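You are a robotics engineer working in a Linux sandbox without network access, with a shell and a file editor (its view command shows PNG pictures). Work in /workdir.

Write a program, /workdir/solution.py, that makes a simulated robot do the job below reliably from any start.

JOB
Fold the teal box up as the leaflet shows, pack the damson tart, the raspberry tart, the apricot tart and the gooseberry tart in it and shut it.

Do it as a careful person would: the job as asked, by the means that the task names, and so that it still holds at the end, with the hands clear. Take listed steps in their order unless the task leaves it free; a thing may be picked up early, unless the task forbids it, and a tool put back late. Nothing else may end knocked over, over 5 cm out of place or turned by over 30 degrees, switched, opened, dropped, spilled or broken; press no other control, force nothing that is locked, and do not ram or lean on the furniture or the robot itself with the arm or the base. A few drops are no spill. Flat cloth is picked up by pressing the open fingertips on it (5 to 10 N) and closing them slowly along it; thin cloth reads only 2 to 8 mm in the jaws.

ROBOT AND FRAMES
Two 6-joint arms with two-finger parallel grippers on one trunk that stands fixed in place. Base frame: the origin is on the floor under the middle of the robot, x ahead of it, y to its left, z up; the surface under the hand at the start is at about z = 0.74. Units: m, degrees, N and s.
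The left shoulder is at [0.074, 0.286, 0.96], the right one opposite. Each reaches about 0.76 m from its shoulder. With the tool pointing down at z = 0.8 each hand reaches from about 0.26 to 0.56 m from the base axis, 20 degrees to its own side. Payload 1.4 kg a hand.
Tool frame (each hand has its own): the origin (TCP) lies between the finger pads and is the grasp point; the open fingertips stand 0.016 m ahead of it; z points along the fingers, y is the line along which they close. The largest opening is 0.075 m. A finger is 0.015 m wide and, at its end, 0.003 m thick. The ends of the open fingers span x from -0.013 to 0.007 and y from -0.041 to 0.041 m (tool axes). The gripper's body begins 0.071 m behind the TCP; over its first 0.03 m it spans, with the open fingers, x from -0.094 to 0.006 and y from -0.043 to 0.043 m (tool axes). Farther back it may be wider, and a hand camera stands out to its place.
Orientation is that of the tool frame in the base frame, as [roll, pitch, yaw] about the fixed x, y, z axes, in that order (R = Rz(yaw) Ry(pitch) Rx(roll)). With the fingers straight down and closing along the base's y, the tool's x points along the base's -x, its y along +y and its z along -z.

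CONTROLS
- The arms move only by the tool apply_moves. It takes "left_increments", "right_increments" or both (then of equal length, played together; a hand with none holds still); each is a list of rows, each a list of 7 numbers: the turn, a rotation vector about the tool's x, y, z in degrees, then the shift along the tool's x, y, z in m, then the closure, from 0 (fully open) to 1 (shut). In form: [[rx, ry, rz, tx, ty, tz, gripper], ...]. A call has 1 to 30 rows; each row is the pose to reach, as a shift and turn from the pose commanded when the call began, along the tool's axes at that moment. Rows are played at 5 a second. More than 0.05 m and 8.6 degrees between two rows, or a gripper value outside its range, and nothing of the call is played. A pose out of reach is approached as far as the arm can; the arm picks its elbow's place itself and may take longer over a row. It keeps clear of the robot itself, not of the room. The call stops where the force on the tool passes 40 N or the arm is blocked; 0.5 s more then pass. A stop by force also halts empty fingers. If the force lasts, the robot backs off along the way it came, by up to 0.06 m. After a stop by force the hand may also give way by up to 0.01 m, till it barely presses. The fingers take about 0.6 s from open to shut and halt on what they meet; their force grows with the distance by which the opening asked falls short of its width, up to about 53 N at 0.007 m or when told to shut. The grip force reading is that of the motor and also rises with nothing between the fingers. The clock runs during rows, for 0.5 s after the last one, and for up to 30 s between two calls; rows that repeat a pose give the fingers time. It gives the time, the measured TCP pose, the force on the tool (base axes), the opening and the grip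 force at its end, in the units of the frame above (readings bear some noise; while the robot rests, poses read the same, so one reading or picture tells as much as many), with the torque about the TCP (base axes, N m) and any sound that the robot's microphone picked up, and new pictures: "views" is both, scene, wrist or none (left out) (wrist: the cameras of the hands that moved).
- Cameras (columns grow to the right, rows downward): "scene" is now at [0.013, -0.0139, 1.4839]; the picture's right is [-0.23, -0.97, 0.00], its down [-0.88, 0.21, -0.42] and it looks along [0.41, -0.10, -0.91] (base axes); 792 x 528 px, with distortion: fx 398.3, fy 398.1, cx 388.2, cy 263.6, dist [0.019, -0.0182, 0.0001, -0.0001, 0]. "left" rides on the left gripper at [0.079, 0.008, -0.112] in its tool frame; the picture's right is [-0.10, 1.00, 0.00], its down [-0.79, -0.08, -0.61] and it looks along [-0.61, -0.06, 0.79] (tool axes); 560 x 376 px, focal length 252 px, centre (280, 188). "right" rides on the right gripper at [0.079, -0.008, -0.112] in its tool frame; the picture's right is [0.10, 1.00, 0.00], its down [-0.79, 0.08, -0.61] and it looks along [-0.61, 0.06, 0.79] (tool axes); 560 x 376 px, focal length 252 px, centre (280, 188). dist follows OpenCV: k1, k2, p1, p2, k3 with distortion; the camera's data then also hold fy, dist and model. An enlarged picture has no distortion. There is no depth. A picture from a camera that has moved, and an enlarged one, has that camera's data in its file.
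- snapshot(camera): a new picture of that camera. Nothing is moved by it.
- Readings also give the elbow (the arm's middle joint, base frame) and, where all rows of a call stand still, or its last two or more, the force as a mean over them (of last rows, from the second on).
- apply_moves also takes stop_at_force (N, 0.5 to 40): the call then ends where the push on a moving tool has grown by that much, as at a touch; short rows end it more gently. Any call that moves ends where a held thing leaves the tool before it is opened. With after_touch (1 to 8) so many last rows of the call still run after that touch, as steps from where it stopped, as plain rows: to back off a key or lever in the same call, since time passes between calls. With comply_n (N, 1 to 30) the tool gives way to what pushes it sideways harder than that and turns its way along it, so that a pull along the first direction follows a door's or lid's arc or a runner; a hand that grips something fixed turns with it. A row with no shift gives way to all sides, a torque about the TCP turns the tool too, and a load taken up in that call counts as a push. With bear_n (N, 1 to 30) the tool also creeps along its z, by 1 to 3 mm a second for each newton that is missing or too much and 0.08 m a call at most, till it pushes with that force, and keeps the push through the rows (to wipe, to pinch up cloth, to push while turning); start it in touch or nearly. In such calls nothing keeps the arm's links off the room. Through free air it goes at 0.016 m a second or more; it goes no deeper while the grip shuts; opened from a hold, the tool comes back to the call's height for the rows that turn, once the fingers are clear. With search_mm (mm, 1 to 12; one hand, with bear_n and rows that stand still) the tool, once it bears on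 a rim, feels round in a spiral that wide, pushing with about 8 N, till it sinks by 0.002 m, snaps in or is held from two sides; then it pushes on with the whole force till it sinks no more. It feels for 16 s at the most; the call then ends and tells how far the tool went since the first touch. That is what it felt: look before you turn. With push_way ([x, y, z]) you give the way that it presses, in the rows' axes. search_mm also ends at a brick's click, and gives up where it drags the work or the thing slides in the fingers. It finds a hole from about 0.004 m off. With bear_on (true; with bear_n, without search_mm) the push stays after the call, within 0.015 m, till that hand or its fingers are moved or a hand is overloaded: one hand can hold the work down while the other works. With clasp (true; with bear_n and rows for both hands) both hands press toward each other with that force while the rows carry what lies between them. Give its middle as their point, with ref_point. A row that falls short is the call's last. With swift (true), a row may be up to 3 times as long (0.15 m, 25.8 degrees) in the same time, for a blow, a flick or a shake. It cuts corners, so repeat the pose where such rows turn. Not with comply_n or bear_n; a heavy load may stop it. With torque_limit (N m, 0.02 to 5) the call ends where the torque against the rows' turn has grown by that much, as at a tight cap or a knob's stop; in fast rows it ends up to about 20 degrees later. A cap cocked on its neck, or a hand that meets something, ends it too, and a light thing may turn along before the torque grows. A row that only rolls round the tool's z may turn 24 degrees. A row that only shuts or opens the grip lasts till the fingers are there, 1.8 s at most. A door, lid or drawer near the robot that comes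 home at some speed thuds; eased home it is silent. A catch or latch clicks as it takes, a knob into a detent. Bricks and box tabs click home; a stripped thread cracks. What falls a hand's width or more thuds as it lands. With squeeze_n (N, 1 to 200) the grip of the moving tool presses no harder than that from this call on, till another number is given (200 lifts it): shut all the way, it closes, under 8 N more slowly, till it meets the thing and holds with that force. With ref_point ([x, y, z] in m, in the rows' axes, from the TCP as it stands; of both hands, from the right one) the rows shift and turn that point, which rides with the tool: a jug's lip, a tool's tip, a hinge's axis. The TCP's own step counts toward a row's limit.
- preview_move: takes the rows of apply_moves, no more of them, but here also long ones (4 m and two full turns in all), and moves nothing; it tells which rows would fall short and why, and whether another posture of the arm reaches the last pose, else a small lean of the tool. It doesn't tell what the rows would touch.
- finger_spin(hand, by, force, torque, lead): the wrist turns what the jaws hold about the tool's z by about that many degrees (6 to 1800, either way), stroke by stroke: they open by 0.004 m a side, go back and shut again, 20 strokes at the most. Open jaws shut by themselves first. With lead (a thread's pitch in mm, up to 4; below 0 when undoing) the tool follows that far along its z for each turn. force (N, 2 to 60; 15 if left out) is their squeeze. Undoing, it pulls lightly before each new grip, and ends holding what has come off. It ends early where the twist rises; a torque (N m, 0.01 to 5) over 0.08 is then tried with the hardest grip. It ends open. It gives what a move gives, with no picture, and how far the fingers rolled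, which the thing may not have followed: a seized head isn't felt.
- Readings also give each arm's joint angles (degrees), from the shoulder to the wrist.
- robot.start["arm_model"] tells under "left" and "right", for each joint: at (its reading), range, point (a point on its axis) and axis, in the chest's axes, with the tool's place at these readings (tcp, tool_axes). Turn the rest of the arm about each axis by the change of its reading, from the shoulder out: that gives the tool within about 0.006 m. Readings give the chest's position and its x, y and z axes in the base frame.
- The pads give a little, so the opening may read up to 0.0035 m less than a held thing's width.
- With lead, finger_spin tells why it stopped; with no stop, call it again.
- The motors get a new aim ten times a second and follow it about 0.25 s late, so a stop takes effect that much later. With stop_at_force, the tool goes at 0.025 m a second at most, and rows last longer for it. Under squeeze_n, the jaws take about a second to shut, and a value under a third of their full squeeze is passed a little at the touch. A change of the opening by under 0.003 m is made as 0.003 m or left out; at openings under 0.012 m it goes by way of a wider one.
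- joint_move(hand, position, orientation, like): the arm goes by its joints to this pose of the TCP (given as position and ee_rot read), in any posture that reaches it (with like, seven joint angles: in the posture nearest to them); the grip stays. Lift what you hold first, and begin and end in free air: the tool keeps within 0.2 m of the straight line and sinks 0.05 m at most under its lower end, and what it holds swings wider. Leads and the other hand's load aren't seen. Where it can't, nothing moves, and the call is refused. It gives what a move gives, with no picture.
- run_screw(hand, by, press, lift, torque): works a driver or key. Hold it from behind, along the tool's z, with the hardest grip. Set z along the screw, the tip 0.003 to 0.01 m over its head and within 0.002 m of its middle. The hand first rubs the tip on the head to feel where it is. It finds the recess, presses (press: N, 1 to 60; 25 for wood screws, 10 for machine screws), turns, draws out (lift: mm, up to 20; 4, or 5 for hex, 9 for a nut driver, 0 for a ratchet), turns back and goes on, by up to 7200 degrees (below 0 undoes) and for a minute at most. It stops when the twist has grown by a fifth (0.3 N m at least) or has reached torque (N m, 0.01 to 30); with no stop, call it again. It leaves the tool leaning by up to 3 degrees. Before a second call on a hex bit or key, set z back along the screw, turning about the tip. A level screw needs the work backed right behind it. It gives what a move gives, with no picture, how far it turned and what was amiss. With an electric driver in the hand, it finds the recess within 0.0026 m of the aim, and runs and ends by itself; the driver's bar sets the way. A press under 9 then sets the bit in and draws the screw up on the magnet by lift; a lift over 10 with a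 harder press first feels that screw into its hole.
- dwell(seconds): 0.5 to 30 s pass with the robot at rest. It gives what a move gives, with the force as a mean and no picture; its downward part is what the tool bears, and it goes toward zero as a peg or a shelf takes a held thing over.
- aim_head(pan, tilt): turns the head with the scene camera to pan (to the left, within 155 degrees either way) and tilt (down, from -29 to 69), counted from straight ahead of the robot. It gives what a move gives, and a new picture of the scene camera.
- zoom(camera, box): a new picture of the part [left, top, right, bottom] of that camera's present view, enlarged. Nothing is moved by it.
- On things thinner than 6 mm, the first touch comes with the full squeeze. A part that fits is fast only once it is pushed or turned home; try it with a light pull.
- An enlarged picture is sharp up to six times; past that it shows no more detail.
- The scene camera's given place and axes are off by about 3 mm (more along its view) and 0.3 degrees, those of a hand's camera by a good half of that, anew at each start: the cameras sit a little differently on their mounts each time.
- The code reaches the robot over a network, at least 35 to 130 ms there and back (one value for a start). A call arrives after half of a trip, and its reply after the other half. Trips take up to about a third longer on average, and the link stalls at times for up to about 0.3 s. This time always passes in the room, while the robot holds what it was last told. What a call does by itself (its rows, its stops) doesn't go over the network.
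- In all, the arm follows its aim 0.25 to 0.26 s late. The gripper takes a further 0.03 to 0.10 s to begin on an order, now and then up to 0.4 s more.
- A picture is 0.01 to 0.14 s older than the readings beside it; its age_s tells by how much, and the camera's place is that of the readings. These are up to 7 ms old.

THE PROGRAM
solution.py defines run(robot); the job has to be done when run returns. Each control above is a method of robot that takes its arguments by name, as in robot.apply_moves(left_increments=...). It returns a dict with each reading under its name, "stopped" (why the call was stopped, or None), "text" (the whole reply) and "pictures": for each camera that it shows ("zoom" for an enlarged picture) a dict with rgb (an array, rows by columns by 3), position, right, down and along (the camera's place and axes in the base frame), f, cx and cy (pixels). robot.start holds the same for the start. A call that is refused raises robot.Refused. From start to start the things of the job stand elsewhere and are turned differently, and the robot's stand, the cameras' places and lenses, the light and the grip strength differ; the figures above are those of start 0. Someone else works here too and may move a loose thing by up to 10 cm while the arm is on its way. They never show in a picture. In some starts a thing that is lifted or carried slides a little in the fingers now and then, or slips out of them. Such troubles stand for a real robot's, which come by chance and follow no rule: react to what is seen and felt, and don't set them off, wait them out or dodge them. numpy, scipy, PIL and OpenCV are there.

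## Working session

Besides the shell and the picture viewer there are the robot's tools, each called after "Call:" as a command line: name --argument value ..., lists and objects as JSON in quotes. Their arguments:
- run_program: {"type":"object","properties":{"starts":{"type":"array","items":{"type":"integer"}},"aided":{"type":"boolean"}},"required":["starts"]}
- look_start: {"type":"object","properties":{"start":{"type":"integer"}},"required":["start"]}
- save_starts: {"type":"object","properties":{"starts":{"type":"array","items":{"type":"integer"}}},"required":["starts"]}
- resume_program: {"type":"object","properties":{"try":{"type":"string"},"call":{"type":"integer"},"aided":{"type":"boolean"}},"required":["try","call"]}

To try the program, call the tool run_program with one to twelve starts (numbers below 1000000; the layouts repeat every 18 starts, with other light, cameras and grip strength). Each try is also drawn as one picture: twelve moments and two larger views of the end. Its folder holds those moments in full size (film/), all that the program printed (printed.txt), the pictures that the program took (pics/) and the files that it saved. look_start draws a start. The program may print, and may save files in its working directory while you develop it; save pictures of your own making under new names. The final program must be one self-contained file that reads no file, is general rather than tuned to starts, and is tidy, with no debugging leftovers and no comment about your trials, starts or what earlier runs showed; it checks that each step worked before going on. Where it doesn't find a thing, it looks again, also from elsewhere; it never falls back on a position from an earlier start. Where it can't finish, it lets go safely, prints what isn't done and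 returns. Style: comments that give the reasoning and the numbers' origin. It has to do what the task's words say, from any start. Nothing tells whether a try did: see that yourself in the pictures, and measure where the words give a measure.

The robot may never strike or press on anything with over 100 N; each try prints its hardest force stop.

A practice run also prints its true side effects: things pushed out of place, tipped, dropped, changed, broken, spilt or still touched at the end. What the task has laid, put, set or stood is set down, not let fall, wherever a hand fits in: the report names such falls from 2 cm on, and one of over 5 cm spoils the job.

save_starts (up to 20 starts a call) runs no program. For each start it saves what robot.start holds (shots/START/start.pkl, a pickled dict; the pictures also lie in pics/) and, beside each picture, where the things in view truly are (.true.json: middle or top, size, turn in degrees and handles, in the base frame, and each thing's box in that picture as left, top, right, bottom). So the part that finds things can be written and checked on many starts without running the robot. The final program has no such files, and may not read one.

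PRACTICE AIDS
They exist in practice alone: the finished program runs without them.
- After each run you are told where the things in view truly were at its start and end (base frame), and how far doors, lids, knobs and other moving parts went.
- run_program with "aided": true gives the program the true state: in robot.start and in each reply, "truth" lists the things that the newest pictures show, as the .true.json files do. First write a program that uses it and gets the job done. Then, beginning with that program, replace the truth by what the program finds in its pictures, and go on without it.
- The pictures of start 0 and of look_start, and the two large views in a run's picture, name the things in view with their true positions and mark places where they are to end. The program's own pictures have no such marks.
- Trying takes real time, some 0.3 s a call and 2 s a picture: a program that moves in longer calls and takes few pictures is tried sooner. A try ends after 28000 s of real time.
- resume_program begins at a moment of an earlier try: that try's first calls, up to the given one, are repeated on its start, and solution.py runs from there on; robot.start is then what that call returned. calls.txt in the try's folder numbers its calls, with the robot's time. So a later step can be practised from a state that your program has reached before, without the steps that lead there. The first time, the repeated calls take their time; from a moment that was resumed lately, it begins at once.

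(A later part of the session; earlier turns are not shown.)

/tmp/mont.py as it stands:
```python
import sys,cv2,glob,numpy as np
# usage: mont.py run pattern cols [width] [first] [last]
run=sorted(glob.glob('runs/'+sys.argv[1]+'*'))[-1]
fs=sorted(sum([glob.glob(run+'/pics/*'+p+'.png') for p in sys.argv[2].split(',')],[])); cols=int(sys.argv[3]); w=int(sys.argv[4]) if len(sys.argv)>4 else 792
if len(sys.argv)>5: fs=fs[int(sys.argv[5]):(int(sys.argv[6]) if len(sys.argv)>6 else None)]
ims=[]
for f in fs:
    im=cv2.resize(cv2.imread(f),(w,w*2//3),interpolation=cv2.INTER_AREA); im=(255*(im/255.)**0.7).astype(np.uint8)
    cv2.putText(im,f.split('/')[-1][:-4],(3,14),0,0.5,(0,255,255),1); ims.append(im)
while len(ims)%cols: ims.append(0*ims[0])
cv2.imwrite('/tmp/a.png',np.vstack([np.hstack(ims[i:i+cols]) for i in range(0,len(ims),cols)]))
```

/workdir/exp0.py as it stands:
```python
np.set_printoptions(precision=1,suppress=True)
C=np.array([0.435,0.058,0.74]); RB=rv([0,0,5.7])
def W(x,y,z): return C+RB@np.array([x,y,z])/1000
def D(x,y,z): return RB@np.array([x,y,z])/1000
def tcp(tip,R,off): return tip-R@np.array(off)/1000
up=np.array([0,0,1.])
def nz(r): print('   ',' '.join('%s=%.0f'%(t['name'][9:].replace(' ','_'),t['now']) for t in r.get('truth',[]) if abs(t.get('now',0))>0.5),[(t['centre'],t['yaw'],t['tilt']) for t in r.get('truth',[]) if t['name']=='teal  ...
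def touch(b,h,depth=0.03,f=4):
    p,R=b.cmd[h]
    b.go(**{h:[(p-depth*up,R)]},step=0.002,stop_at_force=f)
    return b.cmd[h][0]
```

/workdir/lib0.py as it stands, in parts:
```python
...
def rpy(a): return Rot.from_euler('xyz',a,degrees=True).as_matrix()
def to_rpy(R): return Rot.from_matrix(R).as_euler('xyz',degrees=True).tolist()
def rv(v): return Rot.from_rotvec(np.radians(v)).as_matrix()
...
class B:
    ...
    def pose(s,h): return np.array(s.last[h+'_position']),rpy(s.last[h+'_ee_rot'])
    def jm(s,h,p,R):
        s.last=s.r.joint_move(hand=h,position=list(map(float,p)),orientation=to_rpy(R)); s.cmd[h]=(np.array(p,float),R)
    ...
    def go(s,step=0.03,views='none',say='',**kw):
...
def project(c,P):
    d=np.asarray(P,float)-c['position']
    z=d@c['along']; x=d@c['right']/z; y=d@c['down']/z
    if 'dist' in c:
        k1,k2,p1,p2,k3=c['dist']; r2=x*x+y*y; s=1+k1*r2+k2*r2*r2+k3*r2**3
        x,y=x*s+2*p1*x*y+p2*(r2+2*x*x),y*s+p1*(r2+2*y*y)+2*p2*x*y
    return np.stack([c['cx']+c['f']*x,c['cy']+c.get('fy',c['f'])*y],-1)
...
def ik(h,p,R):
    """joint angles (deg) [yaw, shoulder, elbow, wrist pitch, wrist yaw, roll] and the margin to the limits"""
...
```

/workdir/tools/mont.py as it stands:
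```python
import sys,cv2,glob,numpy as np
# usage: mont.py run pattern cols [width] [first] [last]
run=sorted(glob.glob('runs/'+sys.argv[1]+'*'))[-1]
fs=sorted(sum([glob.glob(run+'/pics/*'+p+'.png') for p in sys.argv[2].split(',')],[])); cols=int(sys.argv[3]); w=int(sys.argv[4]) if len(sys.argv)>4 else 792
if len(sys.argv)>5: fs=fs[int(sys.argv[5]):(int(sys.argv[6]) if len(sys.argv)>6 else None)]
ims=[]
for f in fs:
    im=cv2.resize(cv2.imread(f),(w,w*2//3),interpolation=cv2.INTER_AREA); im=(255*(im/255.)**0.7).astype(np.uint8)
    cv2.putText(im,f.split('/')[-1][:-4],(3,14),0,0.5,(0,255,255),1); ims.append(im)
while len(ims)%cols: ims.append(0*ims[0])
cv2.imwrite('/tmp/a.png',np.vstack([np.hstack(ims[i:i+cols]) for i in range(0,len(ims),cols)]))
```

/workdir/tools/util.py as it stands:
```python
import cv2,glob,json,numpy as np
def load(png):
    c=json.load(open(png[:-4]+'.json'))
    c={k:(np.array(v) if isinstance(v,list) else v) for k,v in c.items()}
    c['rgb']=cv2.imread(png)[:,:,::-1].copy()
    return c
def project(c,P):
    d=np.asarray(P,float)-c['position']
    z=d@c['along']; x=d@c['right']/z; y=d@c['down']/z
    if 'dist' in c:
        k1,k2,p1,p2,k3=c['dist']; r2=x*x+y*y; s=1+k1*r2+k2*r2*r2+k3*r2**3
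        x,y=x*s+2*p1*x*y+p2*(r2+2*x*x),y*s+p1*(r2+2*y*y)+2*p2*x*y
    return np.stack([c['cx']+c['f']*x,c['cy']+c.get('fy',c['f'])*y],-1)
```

Call:
resume_program --try "008_start2" --call 6 --aided true

```text
start 2: the program ran to its end; ended at 27 s after 14 calls; force stops 0; side effects: none; picture: runs/009_start2/film.png
truly, at the start (base frame, m): teal box middle [0.435, 0.058, 0.741], turned 6.0 degrees; damson tart middle [0.435, -0.321, 0.761], turned -39.0 degrees; teal box inside top [0.435, 0.06, 0.743], turned 6.0 degrees; raspberry tart middle [0.501, -0.374, 0.761], turned -16.0 degrees; apricot tart middle [0.492, -0.251, 0.761], turned 7.0 degrees; gooseberry tart middle [0.557, -0.304, 0.761], turned 30.0 degrees; teal box left side middle [0.33, 0.048, 0.741], turned to 0.0 degrees (shut 90.0, open 0.0); teal box left front ear middle [0.341, -0.064, 0.741], turned to -0.0 degrees (shut 90.0, open 0.0); teal box left back ear middle [0.319, 0.158, 0.741], turned to 0.0 degrees (shut 90.0, open 0.0); teal box front wall middle [0.446, -0.052, 0.741], turned to -0.0 degrees (shut 90.0, open 0.0); teal box back wall middle [0.424, 0.169, 0.741], turned to -0.0 degrees (shut 90.0, open 0.0); cooling board middle [0.496, -0.312, 0.746], turned -39.0 degrees; teal box wall top middle [0.448, -0.079, 0.741], turned to -0.0 degrees (shut 90.0, open 0.0); teal box inner wall middle [0.451, -0.106, 0.741], turned to 0.0 degrees (shut 90.0, open 0.0); teal box left lid wing middle [0.319, 0.268, 0.741], turned to 0.0 degrees (shut 90.0, open 0.0); teal box right side middle [0.54, 0.069, 0.741], turned to 0.0 degrees (shut 90.0, open 0.0)
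truly, at the end (base frame, m): teal box middle [0.445, 0.06, 0.742], turned 7.0 degrees; teal box inside top [0.445, 0.061, 0.743], turned 7.0 degrees; teal box left side middle [0.34, 0.048, 0.742], turned to -0.0 degrees (shut 90.0, open 0.0); teal box front wall middle [0.458, -0.05, 0.742], turned to 0.0 degrees (shut 90.0, open 0.0); teal box right side middle [0.55, 0.072, 0.742], turned to 0.0 degrees (shut 90.0, open 0.0); teal box left back ear middle [0.328, 0.157, 0.742], turned to 0.0 degrees (shut 90.0, open 0.0); teal box wall top middle [0.461, -0.078, 0.742], turned to 0.0 degrees (shut 90.0, open 0.0); teal box right front ear middle [0.563, -0.04, 0.742], turned to 0.0 degrees (shut 90.0, open 0.0); teal box back wall middle [0.433, 0.17, 0.742], turned to -0.0 degrees (shut 90.0, open 0.0); teal box inner wall middle [0.464, -0.104, 0.742], turned to -0.0 degrees (shut 90.0, open 0.0); teal box left front ear middle [0.353, -0.064, 0.742], turned to 0.0 degrees (shut 90.0, open 0.0); teal box right back ear middle [0.537, 0.181, 0.742], turned to 0.0 degrees (shut 90.0, open 0.0); teal box left lid wing middle [0.325, 0.267, 0.742], turned to 0.0 degrees (shut 90.0, open 0.0); teal box lid middle [0.421, 0.274, 0.742], turned to 0.0 degrees (shut 90.0, open 0.0); teal box right lid wing middle [0.515, 0.288, 0.741], turned to 0.0 degrees (shut 90.0, open 0.0); teal box lid flap middle [0.409, 0.375, 0.742], turned to 0.0 degrees (shut 90.0, open 0.0)
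truly, parts that move: teal box left side turns from 90 (shut) to 0 (open) degrees: 0 at the start, 0 to 0 on the way, -0 at the end; teal box left front ear turns from 90 (shut) to 0 (open) degrees: -0 at the start, -0 to -0 on the way, 0 at the end; teal box left back ear turns from 90 (shut) to 0 (open) degrees: 0 at the start, 0 to 0 on the way, 0 at the end; teal box front wall turns from 90 (shut) to 0 (open) degrees: -0 at the start, -0 to -0 on the way, 0 at the end; teal box back wall turns from 90 (shut) to 0 (open) degrees: -0 at the start, -0 to -0 on the way, -0 at the end; teal box wall top turns from 90 (shut) to 0 (open) degrees: -0 at the start, -0 to -0 on the way, 0 at the end; teal box inner wall turns from 90 (shut) to 0 (open) degrees: 0 at the start, 0 to 0 on the way, -0 at the end; teal box left lid wing turns from 90 (shut) to 0 (open) degrees: 0 at the start, 0 to 0 on the way, 0 at the end
 right t 12.5 p [481.8  13.6 756.1] err [0. 0. 0.] [0. 0. 0.] F [-1.4, -0.5, 1.5] o 0.0 stopped in row 10 (right hand): the force on the tool changed by as mu 
stopped in row 10 (right hand): the force on the tool changed by as much as was asked; the commanded pose now lies on the row's line, as far along as the tool got
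 right t 13.6 p [482.3  13.6 756. ] err [0.5 0.  0.9] [-0.1 -0.2  0.1] F [2.5, 0.7, 1.7] o 0.0  
 left t 16.1 p [329.5  67.3 766.5] err [0. 0. 0.] [0. 0. 0.] F [1.5, -1.9, 2.8] o 0.0749 stopped in row 10 (left hand): the force on the tool changed by as muc 
 left t 16.9 p [329.3  67.1 766.4] err [-0.2 -0.2 -0.1] [0.1 0.  0. ] F [2.9, -1.6, 7.7] o 0.0749  
 left t 18.0 p [330.9  68.5 765.9] err [-4.6  0.6 -0.6] [-0.   0.9  0.1] F [-4.6, 1.0, 3.1] o 0.0749  
     [([0.435, 0.059, 0.742], 6.0, 0)]
 left t 19.0 p [333.6  69.1 766. ] err [-4.9  0.9 -0.5] [-0.   0.9  0. ] F [-4.6, 1.9, 3.0] o 0.0749  
     [([0.435, 0.059, 0.742], 6.0, 0)]
 left t 20.1 p [337.9  68.9 766.4] err [-3.5  0.4 -0.1] [-0.1  0.7  0.1] F [-2.1, 1.7, 1.8] o 0.0749  
     [([0.437, 0.059, 0.742], 6.0, 0)]
 left t 21.1 p [338.5  69.1 765.6] err [-5.9  0.3 -0.9] [-0.2  1.1  0.3] F [-3.6, 1.7, 3.4] o 0.0749  
     [([0.437, 0.059, 0.742], 6.0, 0)]
 left t 22.2 p [341.   69.2 765.3] err [-6.4  0.1 -1.2] [-0.2  1.2  0.1] F [-4.7, 1.4, 4.7] o 0.0749  
     [([0.44, 0.059, 0.742], 6.0, 0)]
 left t 23.2 p [344.7  68.4 768.9] err [-3.  -0.7 -1.6] [-0.1  0.6  0.1] F [-0.3, -0.8, -0.6] o 0.0749  
     [([0.444, 0.06, 0.742], 6.0, 0)]
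 left t 24.2 p [348.2  67.5 773.3] err [-0.4 -1.7 -1.2] [-0.5 -0.1  0. ] F [-0.4, -0.4, -2.0] o 0.0749  
     [([0.445, 0.06, 0.742], 7.0, 0)]
 left t 25.3 p [350.1  67.6 777.7] err [ 0.  -1.8 -0.8] [-0.4 -0.1  0. ] F [-0.2, -0.5, -1.2] o 0.0749  
     [([0.445, 0.06, 0.742], 7.0, 0)]
 left t 26.3 p [351.4  68.1 782.5] err [-0.8 -1.5  0. ] [-0.4 -0.1  0. ] F [-0.6, -1.3, -1.9] o 0.0749  
     [([0.445, 0.06, 0.742], 7.0, 0)]
 left t 27.4 p [354.4  68.  785.8] err [-0.5 -1.8 -0.7] [-0.4 -0.2  0.1] F [-0.8, 0.4, -1.2] o 0.0749  
     [([0.445, 0.06, 0.742], 7.0, 0)]
```

```bash
cd /workdir; cat runs/009*/printed.txt | head -8; python3 tools/mont.py 009 zoom,left,right 3 400
```

```text
 right t 12.5 p [481.8  13.6 756.1] err [0. 0. 0.] [0. 0. 0.] F [-1.4, -0.5, 1.5] o 0.0 stopped in row 10 (right hand): the force on the tool changed by as mu 
stopped in row 10 (right hand): the force on the tool changed by as much as was asked; the commanded pose now lies on the row's line, as far along as the tool got
 right t 13.6 p [482.3  13.6 756. ] err [0.5 0.  0.9] [-0.1 -0.2  0.1] F [2.5, 0.7, 1.7] o 0.0  
 left t 16.1 p [329.5  67.3 766.5] err [0. 0. 0.] [0. 0. 0.] F [1.5, -1.9, 2.8] o 0.0749 stopped in row 10 (left hand): the force on the tool changed by as muc 
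 left t 16.9 p [329.3  67.1 766.4] err [-0.2 -0.2 -0.1] [0.1 0.  0. ] F [2.9, -1.6, 7.7] o 0.0749  
 left t 18.0 p [330.9  68.5 765.9] err [-4.6  0.6 -0.6] [-0.   0.9  0.1] F [-4.6, 1.0, 3.1] o 0.0749  
     [([0.435, 0.059, 0.742], 6.0, 0)]
 left t 19.0 p [333.6  69.1 766. ] err [-4.9  0.9 -0.5] [-0.   0.9  0. ] F [-4.6, 1.9, 3.0] o 0.0749  
```

View /tmp/a.png

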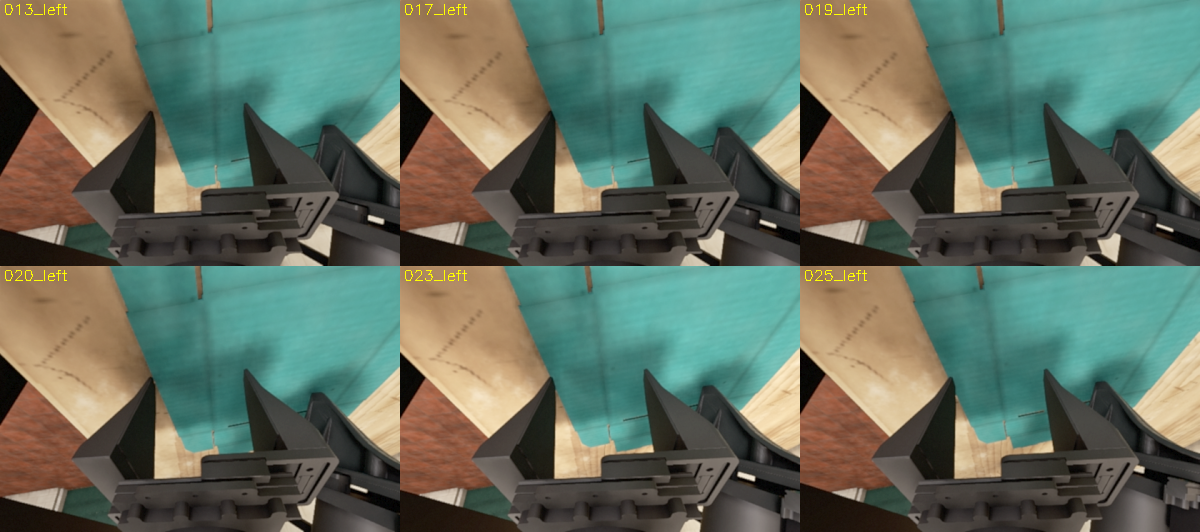

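```bash
cd /workdir; cat >> exp0.py <<'E'
def hold(b,h,n=12):
    p,R=b.cmd[h]
    b.go(**{h:[(p,R)]*6},bear_n=n,bear_on=True,push_way=list(map(float,R.T@-up)))
    b.cmd[h]=b.pose(h)
E
cat > exp.py <<'E'
def run(robot):
    b=B(robot)
    Rr=b.cmd['right'][1]; Rl=b.cmd['left'][1]
    p=touch(b,'right',f=10)
    hold(b,'right',15)
    pl=touch(b,'left',f=10)
    for k in range(1,6):
        nz(b.go(left=[(pl+D(4*k+4,0,0.3),Rl,0)]*2))
    p=b.cmd['left'][0]
    for k in range(1,8):
        nz(b.go(left=[(p+D(0.2*k*k,0,3*k),Rl,0)]*2,views='wrist' if k in(1,3,7) else 'none'))
        print(b.last['right_force'],b.last['right_position'])
E
cat lib0.py exp0.py exp.py > solution.py
```

```text
(no output)
```

Call:
resume_program --try "008_start2" --call 6 --aided true

```text
start 2: the program ran to its end; ended at 30 s after 15 calls; force stops 0; side effects: sr box is still touched; picture: runs/010_start2/film.png
truly, at the start (base frame, m): teal box middle [0.435, 0.058, 0.741], turned 6.0 degrees; damson tart middle [0.435, -0.321, 0.761], turned -39.0 degrees; teal box inside top [0.435, 0.06, 0.743], turned 6.0 degrees; raspberry tart middle [0.501, -0.374, 0.761], turned -16.0 degrees; apricot tart middle [0.492, -0.251, 0.761], turned 7.0 degrees; gooseberry tart middle [0.557, -0.304, 0.761], turned 30.0 degrees; teal box left side middle [0.33, 0.048, 0.741], turned to 0.0 degrees (shut 90.0, open 0.0); teal box left front ear middle [0.341, -0.064, 0.741], turned to -0.0 degrees (shut 90.0, open 0.0); teal box left back ear middle [0.319, 0.158, 0.741], turned to 0.0 degrees (shut 90.0, open 0.0); teal box front wall middle [0.446, -0.052, 0.741], turned to -0.0 degrees (shut 90.0, open 0.0); teal box back wall middle [0.424, 0.169, 0.741],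 turned to -0.0 degrees (shut 90.0, open 0.0); cooling board middle [0.496, -0.312, 0.746], turned -39.0 degrees; teal box wall top middle [0.448, -0.079, 0.741], turned to -0.0 degrees (shut 90.0, open 0.0); teal box inner wall middle [0.451, -0.106, 0.741], turned to 0.0 degrees (shut 90.0, open 0.0); teal box left lid wing middle [0.319, 0.268, 0.741], turned to 0.0 degrees (shut 90.0, open 0.0); teal box right side middle [0.54, 0.069, 0.741], turned to 0.0 degrees (shut 90.0, open 0.0)
truly, at the end (base frame, m): teal box middle [0.449, 0.069, 0.741], turned 6.0 degrees; teal box inside top [0.449, 0.071, 0.743], turned 6.0 degrees; teal box left side middle [0.344, 0.058, 0.742], turned to 0.3 degrees (shut 90.0, open 0.0); teal box right side middle [0.554, 0.081, 0.742], turned to 0.0 degrees (shut 90.0, open 0.0); teal box front wall middle [0.461, -0.041, 0.742], turned to 0.0 degrees (shut 90.0, open 0.0); teal box right front ear middle [0.566, -0.03, 0.742], turned to 0.0 degrees (shut 90.0, open 0.0); teal box left back ear middle [0.332, 0.167, 0.742], turned to 0.0 degrees (shut 90.0, open 0.0); teal box wall top middle [0.464, -0.068, 0.742], turned to -0.0 degrees (shut 90.0, open 0.0); teal box inner wall middle [0.467, -0.095, 0.742], turned to -0.0 degrees (shut 90.0, open 0.0); teal box back wall middle [0.436, 0.18, 0.741], turned to 0.0 degrees (shut 90.0, open 0.0); teal box left front ear middle [0.357, -0.054, 0.742], turned to 0.0 degrees (shut 90.0, open 0.0); teal box right back ear middle [0.541, 0.191, 0.742], turned to 0.0 degrees (shut 90.0, open 0.0); teal box left lid wing middle [0.329, 0.277, 0.742], turned to 0.0 degrees (shut 90.0, open 0.0); teal box lid middle [0.425, 0.284, 0.742], turned to -0.0 degrees (shut 90.0, open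 0.0); teal box right lid wing middle [0.519, 0.298, 0.742], turned to 0.0 degrees (shut 90.0, open 0.0); teal box lid flap middle [0.413, 0.385, 0.742], turned to 0.0 degrees (shut 90.0, open 0.0)
truly, parts that move: teal box left side turns from 90 (shut) to 0 (open) degrees: 0 at the start, 0 to 0.3 on the way, 0.3 at the end; teal box left front ear turns from 90 (shut) to 0 (open) degrees: -0 at the start, -0 to -0 on the way, 0 at the end; teal box left back ear turns from 90 (shut) to 0 (open) degrees: 0 at the start, 0 to 0 on the way, 0 at the end; teal box front wall turns from 90 (shut) to 0 (open) degrees: -0 at the start, -0 to -0 on the way, 0 at the end; teal box back wall turns from 90 (shut) to 0 (open) degrees: -0 at the start, -0 to -0 on the way, 0 at the end; teal box wall top turns from 90 (shut) to 0 (open) degrees: -0 at the start, -0 to -0 on the way, -0 at the end; teal box inner wall turns from 90 (shut) to 0 (open) degrees: 0 at the start, 0 to 0 on the way, -0 at the end; teal box left lid wing turns from 90 (shut) to 0 (open) degrees: 0 at the start, 0 to 0 on the way, 0 at the end
 right t 12.5 p [481.8  13.6 756.1] err [0. 0. 0.] [0. 0. 0.] F [-1.4, -0.5, 1.5] o 0.0 stopped in row 10 (right hand): the force on the tool changed by as mu 
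 right t 14.4 p [490.8  21.2 752.2] err [ 9.   7.6 -3.9] [ 1.9 -2.3  0.2] F [-3.7, -3.3, 15.8] o 0.0  
 left t 17.0 p [329.2  66.7 766.8] err [0. 0. 0.] [0. 0. 0.] F [0.4, 0.3, 3.3] o 0.0749 stopped in row 10 (left hand): the force on the tool changed by as muc 
 left t 18.1 p [338.5  67.2 767.3] err [ 1.3 -0.3  0.2] [-0.1 -0.1  0. ] F [-2.8, 1.5, 1.2] o 0.0749  
     [([0.447, 0.068, 0.741], 6.0, 0)]
 left t 19.1 p [340.4  67.7 766.3] err [-0.7 -0.2 -0.8] [-0.1  0.5  0.2] F [-3.3, 1.4, 1.9] o 0.0749  
     [([0.447, 0.068, 0.741], 6.0, 0)]
 left t 20.2 p [342.5  68.8 766. ] err [-2.6  0.5 -1.1] [-0.   0.7  0.1] F [-3.9, 2.0, 2.5] o 0.0749  
     [([0.447, 0.068, 0.741], 6.0, 0)]
 left t 21.2 p [346.8  69.8 766.8] err [-2.3  1.1 -0.3] [-0.   0.7  0.1] F [-2.6, 2.3, 1.8] o 0.0749  
     [([0.447, 0.068, 0.741], 6.0, 0)]
 left t 22.2 p [349.6  69.9 765.7] err [-3.5  0.8 -1.4] [-0.1  1.   0.1] F [-3.9, 2.7, 1.6] o 0.0749  
     [([0.448, 0.068, 0.741], 6.0, 0)]
 left t 23.3 p [350.2  70.1 766.8] err [-3.1  1.  -3.3] [-0.   0.9  0.1] F [-0.2, 0.0, -2.1] o 0.0749  
     [([0.448, 0.069, 0.741], 6.0, 0)]
[-5.8, -4.2, 17.0] [0.4943, 0.023, 0.7515]
 left t 24.3 p [351.2  69.3 770.1] err [-2.7  0.1 -3. ] [0.1 0.8 0.2] F [-0.1, -0.4, -2.5] o 0.0749  
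     [([0.448, 0.069, 0.741], 6.0, 0)]
[-6.2, -4.7, 16.2] [0.4941, 0.0233, 0.7516]
 left t 25.4 p [354.8  67.6 774.5] err [-0.1 -1.7 -1.6] [-0.3  0.3  0. ] F [3.5, -3.5, -3.4] o 0.0749  
     [([0.448, 0.069, 0.741], 6.0, 0)]
[-6.5, -4.2, 16.1] [0.4941, 0.0233, 0.7516]
 left t 26.4 p [356.3  68.2 776.8] err [ 0.  -1.2 -2.3] [-0.2  0.3 -0.1] F [-1.2, 0.2, -2.5] o 0.0749  
     [([0.448, 0.069, 0.741], 6.0, 0)]
[-6.1, -4.3, 16.5] [0.4942, 0.0234, 0.7516]
 left t 27.4 p [358.4  68.  779.8] err [ 0.3 -1.6 -2.3] [-0.2  0.3  0. ] F [-0.5, 0.4, -1.8] o 0.0749  
     [([0.448, 0.069, 0.741], 6.0, 0)]
[-6.0, -3.6, 16.8] [0.4942, 0.0234, 0.7516]
 left t 28.5 p [359.8  69.9 783.8] err [-0.4  0.1 -1.3] [-0.   0.3  0. ] F [-0.5, -0.2, -2.6] o 0.0749  
     [([0.449, 0.069, 0.741], 6.0, 0)]
[-7.3, -4.4, 18.5] [0.4944, 0.0237, 0.7512]
 left t 29.5 p [362.5  69.2 786.8] err [-0.3 -0.9 -1.3] [-0.1  0.1 -0. ] F [0.7, -1.5, -1.2] o 0.0749  
     [([0.449, 0.069, 0.741], 6.0, 0)]
[-6.1, -3.4, 17.8] [0.4942, 0.0243, 0.7512]
```

```bash
cd /workdir; cat runs/010*/printed.txt | head -12; python3 tools/mont.py 010 zoom,left,right 3 400
```

```text
 right t 12.5 p [481.8  13.6 756.1] err [0. 0. 0.] [0. 0. 0.] F [-1.4, -0.5, 1.5] o 0.0 stopped in row 10 (right hand): the force on the tool changed by as mu 
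 right t 14.4 p [490.8  21.2 752.2] err [ 9.   7.6 -3.9] [ 1.9 -2.3  0.2] F [-3.7, -3.3, 15.8] o 0.0  
 left t 17.0 p [329.2  66.7 766.8] err [0. 0. 0.] [0. 0. 0.] F [0.4, 0.3, 3.3] o 0.0749 stopped in row 10 (left hand): the force on the tool changed by as muc 
 left t 18.1 p [338.5  67.2 767.3] err [ 1.3 -0.3  0.2] [-0.1 -0.1  0. ] F [-2.8, 1.5, 1.2] o 0.0749  
     [([0.447, 0.068, 0.741], 6.0, 0)]
 left t 19.1 p [340.4  67.7 766.3] err [-0.7 -0.2 -0.8] [-0.1  0.5  0.2] F [-3.3, 1.4, 1.9] o 0.0749  
     [([0.447, 0.068, 0.741], 6.0, 0)]
 left t 20.2 p [342.5  68.8 766. ] err [-2.6  0.5 -1.1] [-0.   0.7  0.1] F [-3.9, 2.0, 2.5] o 0.0749  
     [([0.447, 0.068, 0.741], 6.0, 0)]
 left t 21.2 p [346.8  69.8 766.8] err [-2.3  1.1 -0.3] [-0.   0.7  0.1] F [-2.6, 2.3, 1.8] o 0.0749  
     [([0.447, 0.068, 0.741], 6.0, 0)]
 left t 22.2 p [349.6  69.9 765.7] err [-3.5  0.8 -1.4] [-0.1  1.   0.1] F [-3.9, 2.7, 1.6] o 0.0749  
```

View /tmp/a.png

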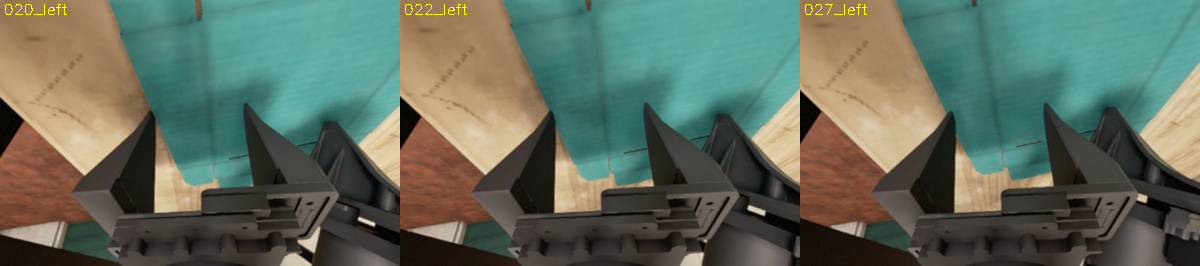

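```bash
cd /workdir
python3 - <<'E'
import cv2,numpy as np
ims=[cv2.resize(cv2.imread(f'shots/{i}/pics/000_scene.png'),(450,300),interpolation=cv2.INTER_AREA) for i in range(6,18)]
cv2.imwrite('/tmp/a.png',np.vstack([np.hstack(ims[4*j:4*j+4]) for j in range(3)]))
E
```

```text
(no output)
```

View /tmp/a.png

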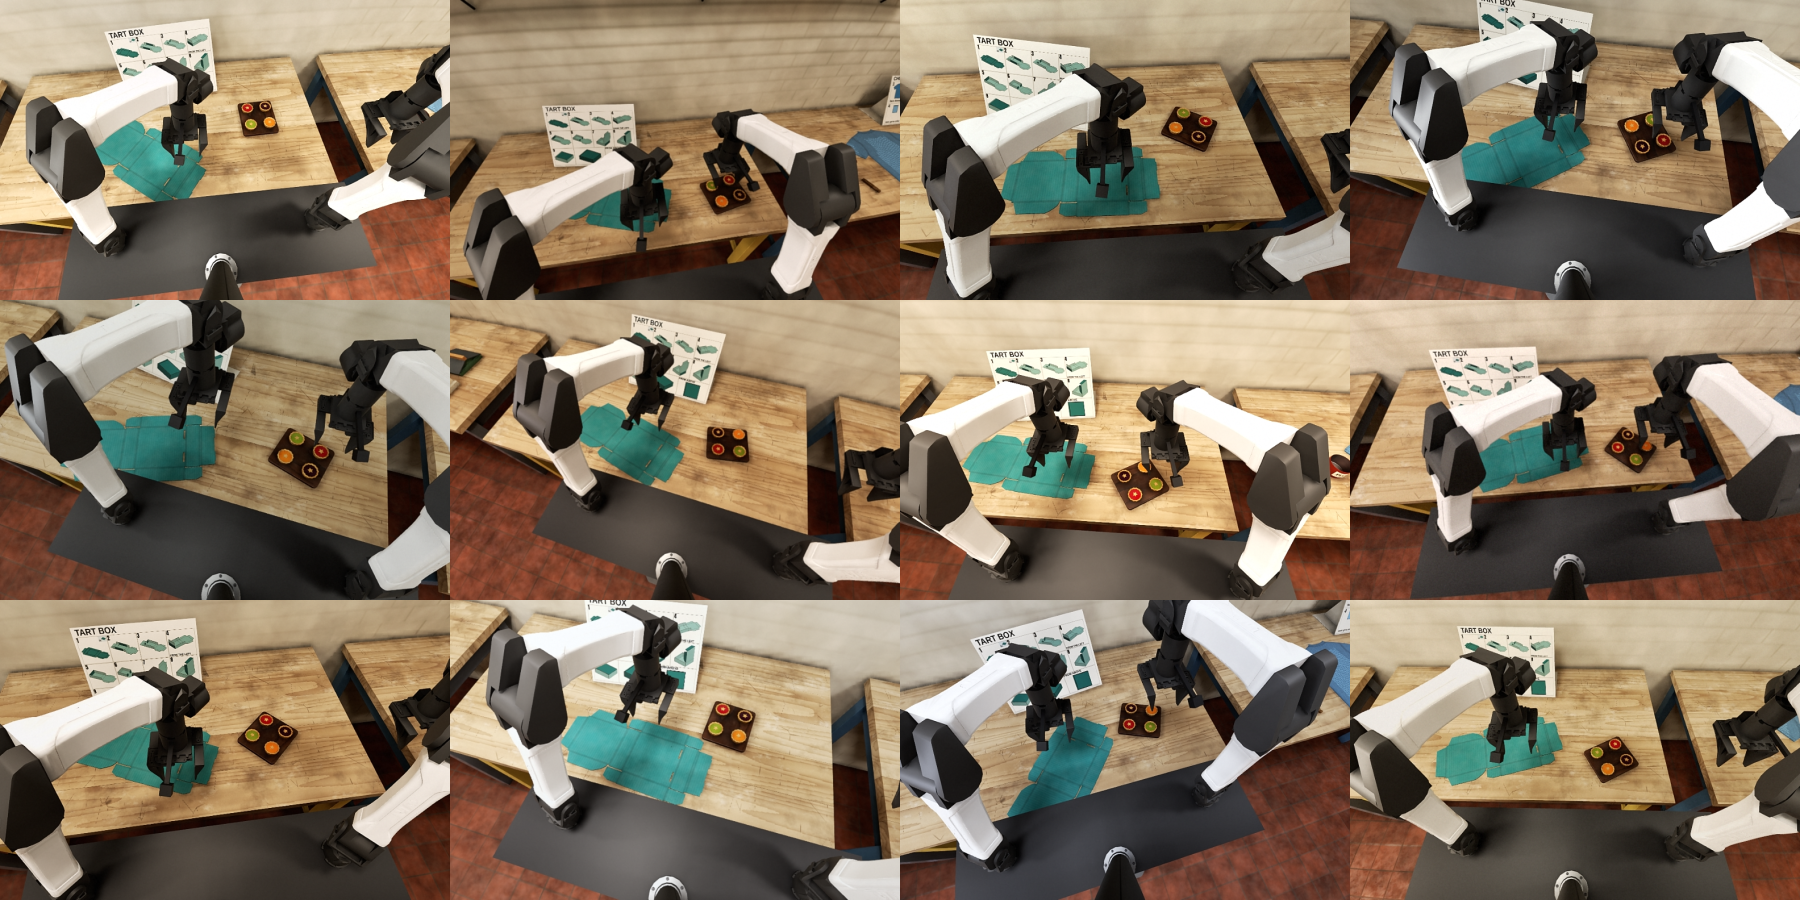

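```bash
cd /workdir; cat > exp.py <<'E'
import pickle
def run(robot):
    b=B(robot); rng=np.random.default_rng(1); log=[]
    for h in('left','right'):
        n=0; home=b.cmd[h]
        while n<16:
            tip=W(rng.uniform(-90,90),rng.uniform(-120,200 if h=='left' else 50),rng.uniform(50,110))
            R=rv([rng.uniform(-30,30),rng.uniform(-35,15),0])@rv([0,0,rng.uniform(-130,130)])@rpy([180,0,180])
            q,m=ik(h,tip,R)
            if m<8: continue
            try: b.jm(h,tip+0.06*up,R)
            except robot.Refused: continue
            r=b.go(**{h:[(tip,R,0)]},views='wrist'); n+=1
            log.append((h,{k:v for k,v in r.items()}))
            b.go(**{h:[(tip+0.07*up,R,0)]})
        b.jm(h,*home)
    pickle.dump(log,open('cal.pkl','wb'))
    print('\n'*1500)
E
cat lib0.py exp0.py exp.py > solution.py
cat > vis.py <<'E'
# ---- box model (mm) ----
def mirror(half): return half+[(-x,y) for x,y in half[::-1]]
def flip(poly): return [(-x,y) for x,y in poly[::-1]]
PANELS={'base':(None,None,None,mirror([(81.5,-86.6),(81.5,86.6)]))}
for _n,_s in (('R',1),('L',-1)):
    _f=(lambda p:p) if _s>0 else flip
    PANELS['side'+_n]=('base',(81.5*_s,0),(0,-_s),_f([(81.5,-83.2),(129.7,-83.2),(129.7,83.2),(81.5,83.2)]))
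    PANELS['fear'+_n]=('side'+_n,(0,-83.2),(-1,0),_f([(84.2,-142.3),(117.8,-142.3),(127.7,-122.5),(127.7,-83.2),(84.2,-83.2)]))
    PANELS['bear'+_n]=('side'+_n,(0,83.2),(1,0),_f([(84.5,83.2),(127.7,83.2),(127.7,118.5),(117.8,138.2),(84.5,138.2)]))
PANELS['front']=('base',(0,-86.6),(-1,0),mirror([(83,-134.8),(83,-92),(81.5,-86.6)]))
PANELS['top']=('front',(0,-134.8),(-1,0),mirror([(79,-141.4),(79,-134.8)]))
PANELS['inner']=('top',(0,-141.4),(-1,0),mirror([(26.5,-186.8),(28.5,-189.8),(61,-189.8),(63,-186.8),(76,-186.8),(79,-141.4)]))
PANELS['back']=('base',(0,86.6),(1,0),mirror([(81.5,86.6),(81.5,135)]))
PANELS['lid']=('back',(0,135),(1,0),mirror([(77.7,135),(77.7,298)]))
PANELS['flap']=('lid',(0,298),(1,0),mirror([(72.5,298),(61,337)]))
for _n,_s in (('R',1),('L',-1)):
    _f=(lambda p:p) if _s>0 else flip
    PANELS['wing'+_n]=('lid',(76.8*_s,0),(0,-_s),_f([(76.8,141.3),(85,142.5),(93,146.5),(102,155.5),(110,168.5),(117,185),(117,275),(76.8,290)]))
def frames(ang):
    """name -> (R,t): flat blank coordinates (mm, z=0 in the middle of the card) to box coordinates (z=0 on the table)"""
    out={}
    for n,(par,piv,ax,_) in PANELS.items():
        if par is None: out[n]=(np.eye(3),np.array([0,0,1.5])); continue
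        R=rv(np.array([*ax,0.])*ang.get(n,0.)); c=np.array([*piv,0.]); Rp,tp=out[par]
        out[n]=(Rp@R,Rp@(c-R@c)+tp)
    return out
def _samples():
    out={}
    for n,(_,_,_,poly) in PANELS.items():
        P=np.array(poly,float); S=[]
        for a,b in zip(P,np.roll(P,-1,0)):
            L=np.linalg.norm(b-a)
            if L<6: continue
            t=(b-a)/L; k=max(1,int((L-4)/4))
            for u in (np.arange(k)+.5)/k*(L-4)+2: S.append([*(a+t*u),0,*t,0,t[1],-t[0],0])
        out[n]=np.array(S)
    for sx in(-1,1):
        for y,ny in((-77.4,-1),(-82.2,1)):
            out['base']=np.vstack([out['base']]+[[sx*x,y,0,1,0,0,0,ny,0] for x in range(30,61,4)])
    return out
SAMPLES=_samples()
def inside(poly,xy):
    P=np.array(poly,float); Q=np.roll(P,-1,0); x,y=xy[:,:1],xy[:,1:2]
    with np.errstate(divide='ignore',invalid='ignore'):
        return (((P[:,1]>y)!=(Q[:,1]>y))&(x<P[:,0]+(y-P[:,1])*(Q[:,0]-P[:,0])/(Q[:,1]-P[:,1]))).sum(1)%2==1
def colours(rgb):
    f=cv2.GaussianBlur(rgb.astype(np.float32),(0,0),0.7); r,g,b=f[...,0],f[...,1],f[...,2]
    return np.dstack([g-r,(g-r)/(g+r+8),(r-b)/(r+b+8),np.log(g+4)])
def sample(img,uv):
    return cv2.remap(img,uv[...,0].astype(np.float32),uv[...,1].astype(np.float32),cv2.INTER_LINEAR,borderValue=(0,0,0,0))
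E
cat > /tmp/a.py <<'E'
import sys; sys.path.insert(0,'tools')
from util import load
exec(open('lib0.py').read()); exec(open('vis.py').read())
from scipy.optimize import least_squares
def flat_points():
    S=np.vstack(list(SAMPLES.values())); o=S[:,:2]+S[:,6:8]*1.0
    cov=np.zeros(len(S),bool)
    for n,p in PANELS.items(): cov|=inside(p[3],o)
    cov&=~((abs(S[:,1]+79.8)<3)&(abs(S[:,0])<62))
    return S[~cov]
FP=flat_points()
def fit_flat(c,R,t,radii=(25,15,8,4,3,2),dof=6):
    """R,t: box(mm)->base(m)"""
    F=colours(c['rgb']); H,Wd=F.shape[:2]
    for rad in radii:
        w=lambda P,R=R,t=t:P@R.T/1000+t
        eye=R.T@(c['position']-t)*1000
        P=FP[:,:3].copy(); P[:,2]=3
        ok=((w(P)-c['position'])@c['along']>0.03)
        uv=project(c,w(P)); T=project(c,w(P+FP[:,3:6]))-uv; T/=np.linalg.norm(T,axis=1)[:,None]; N=np.stack([T[:,1],-T[:,0]],1)
        N*=np.sign(((project(c,w(P+FP[:,6:9]))-uv)*N).sum(1))[:,None]
        P[((eye-P)*FP[:,6:9]).sum(1)>0,2]=0
        uv=project(c,w(P))
        s=np.arange(-rad-3,rad+3.1,0.5); pr=sample(F,uv[:,None]+s[None,:,None]*N[:,None])
        g=pr[:,:-2,0]-pr[:,2:,0]; g=g[:,5:-5]; i=np.arange(g.shape[1])+6
        good=(pr[:,i-5,1]>0.2)&(pr[:,i+5,2]>0.14)&(pr[:,i+5,3]>3.5)
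        k=np.argmax(g*good,1); a=np.arange(len(k)); kk=np.clip(k,1,g.shape[1]-2)
        g0,g1,g2=g[a,kk-1],g[a,kk],g[a,kk+1]
        d=s[kk+6]+0.5*np.clip(0.5*(g0-g2)/(g0-2*g1+g2-1e-6),-1,1)
        ok&=good[a,k]&(g1>3)&(k==kk)
        tg=uv+d[:,None]*N
        def res(x): 
            return np.r_[((project(c,P[ok]@(rv(x[3:])@R).T/1000+t+x[:3]/1000)-tg[ok])*N[ok]).sum(1),x*(0.01 if dof==6 else np.array([.01,.01,.01,100,100,.01]))]
        o=least_squares(res,np.zeros(6),loss='cauchy',f_scale=max(0.4,rad/5)); R=rv(o.x[3:])@R; t=t+o.x[:3]/1000
    cov=np.linalg.inv(o.jac.T@o.jac)*0.25
    return R,t,ok,o.fun[:-6],tg,cov
if __name__=='__main__':
    np.set_printoptions(precision=2,suppress=True,linewidth=200)
    import glob
    c=load('runs/004_start2/pics/012_zoom.png')
    R,t,ok,r,tg,cov=fit_flat(c,rv([0,0,5.7]),np.array([.435,.058,.74]),dof=4)
    print(t*1000,to_rpy(R),ok.sum(),r.std())
    S=FP[ok]; key={}
    for n in (13,14,15,16,17,18):
        c=load(f'runs/004_start2/pics/0{n}_zoom.png')
        R2,t2,ok,r,tg,cov=fit_flat(c,R,t,radii=(5,3),dof=4); print(t2*1000,to_rpy(R2)[2],ok.sum(),r.std())
E
cp /tmp/a.py tools/flat.py; python3 tools/flat.py
```

```text
[432.91  59.6  740.17] [0.06911511449796333, 0.7135305431142734, 5.611415064527608] 367 0.3913415871270393
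[434.48  60.63 737.84] 5.641113831836365 120 0.9238641005924735
[431.51  59.52 742.06] 5.622482607742839 116 0.4924632167494375
[433.08  59.4  740.19] 5.406615045200855 102 0.35753687842602894
[432.03  58.97 742.55] 5.567601346325548 86 0.6261509991032566
[432.96  59.55 740.33] 5.611869198671262 97 0.390295909413021
[432.94  59.57 740.14] 5.728763241641671 74 0.4880603181136016
```

Call:
resume_program --try "003_start2" --call 2

```text
start 2: the program ran to its end; ended at 127 s after 98 calls; force stops 0; side effects: none; picture: runs/011_start2/film.png
truly, at the start (base frame, m): teal box middle [0.435, 0.058, 0.741], turned 6.0 degrees; damson tart middle [0.435, -0.321, 0.761], turned -39.0 degrees; teal box inside top [0.435, 0.06, 0.743], turned 6.0 degrees; raspberry tart middle [0.501, -0.374, 0.761], turned -16.0 degrees; apricot tart middle [0.492, -0.251, 0.761], turned 7.0 degrees; gooseberry tart middle [0.557, -0.304, 0.761], turned 30.0 degrees; teal box left side middle [0.33, 0.048, 0.741], turned to 0.0 degrees (shut 90.0, open 0.0); teal box left front ear middle [0.341, -0.064, 0.741], turned to -0.0 degrees (shut 90.0, open 0.0); teal box left back ear middle [0.319, 0.158, 0.741], turned to 0.0 degrees (shut 90.0, open 0.0); teal box front wall middle [0.446, -0.052, 0.741], turned to -0.0 degrees (shut 90.0, open 0.0); teal box back wall middle [0.424, 0.169, 0.741], turned to -0.0 degrees (shut 90.0, open 0.0); cooling board middle [0.496, -0.312, 0.746], turned -39.0 degrees; teal box wall top middle [0.448, -0.079, 0.741], turned to -0.0 degrees (shut 90.0, open 0.0); teal box inner wall middle [0.451, -0.106, 0.741], turned to 0.0 degrees (shut 90.0, open 0.0); teal box left lid wing middle [0.319, 0.268, 0.741], turned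 to 0.0 degrees (shut 90.0, open 0.0); teal box right side middle [0.54, 0.069, 0.741], turned to 0.0 degrees (shut 90.0, open 0.0)
truly, at the end (base frame, m): teal box middle [0.435, 0.058, 0.741], turned 6.0 degrees; damson tart middle [0.435, -0.321, 0.761], turned -39.0 degrees; teal box inside top [0.435, 0.06, 0.743], turned 6.0 degrees; raspberry tart middle [0.501, -0.374, 0.761], turned -16.0 degrees; apricot tart middle [0.492, -0.251, 0.761], turned 7.0 degrees; gooseberry tart middle [0.557, -0.304, 0.761], turned 30.0 degrees; teal box lid flap middle [0.404, 0.374, 0.741], turned to 0.0 degrees (shut 90.0, open 0.0); teal box left lid wing middle [0.319, 0.268, 0.741], turned to 0.0 degrees (shut 90.0, open 0.0); cooling board middle [0.496, -0.312, 0.746], turned -39.0 degrees
truly, parts that move: teal box left side turns from 90 (shut) to 0 (open) degrees: 0 at the start, 0 to 0 on the way, 0 at the end; teal box left front ear turns from 90 (shut) to 0 (open) degrees: -0 at the start, -0 to -0 on the way, -0 at the end; teal box left back ear turns from 90 (shut) to 0 (open) degrees: 0 at the start, 0 to 0 on the way, 0 at the end; teal box front wall turns from 90 (shut) to 0 (open) degrees: -0 at the start, -0 to -0 on the way, -0 at the end; teal box back wall turns from 90 (shut) to 0 (open) degrees: -0 at the start, -0 to -0 on the way, -0 at the end; teal box wall top turns from 90 (shut) to 0 (open) degrees: -0 at the start, -0 to -0 on the way, -0 at the end; teal box inner wall turns from 90 (shut) to 0 (open) degrees: 0 at the start, 0 to 0 on the way, 0 at the end; teal box left lid wing turns from 90 (shut) to 0 (open) degrees: 0 at the start, 0 to 0 on the way, 0 at the end
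. ] [0.1 0.1 0.1] F [0.9, -1.3, 2.9] o 0.0749  
 right t 110.5 p [395.2  27.8 893.9] err [-2.5  0.1  0.5] [-0.1  0.2 -0. ] F [0.9, -0.3, -3.7] o 0.0749  
 right t 112.6 p [462.  -16.9 815.5] err [-2.2  0.1  1.5] [-0.1  0.1 -0.1] F [2.1, 1.2, 1.6] o 0.0749  
 right t 113.8 p [463.1 -18.1 883.1] err [-1.1 -1.1 -0.9] [-0.3  0.3 -0.1] F [-5.7, -1.9, -1.3] o 0.0749  
 right t 116.0 p [395.   32.4 838.7] err [-1.3  0.4  0.4] [ 0.  -0.3 -0. ] F [-0.5, -1.3, 2.4] o 0.0749  
 right t 117.3 p [396.7  31.1 909.1] err [ 0.4 -0.9  0.8] [-0.1 -0.2 -0. ] F [-5.3, -8.8, -1.7] o 0.0749  
 right t 119.7 p [488.1 -37.8 840.5] err [-0.7 -2.2  2.1] [-0.1 -0.1  0. ] F [-1.2, 0.3, 2.6] o 0.0749  
 right t 121.0 p [489.1 -37.7 906.9] err [ 0.3 -2.1 -1.5] [-0.1 -0.1  0. ] F [-0.4, -0.8, -2.5] o 0.0749  
 right t 123.2 p [388.1 -24.6 818.3] err [-0.4  1.  -1.3] [0.  0.1 0.2] F [0.4, -0.2, 2.1] o 0.0749  
 right t 124.6 p [389.5 -25.7 888.1] err [ 1.  -0.1 -1.5] [-0.1  0.2  0.1] F [-0.4, -1.3, -2.6] o 0.0749
```

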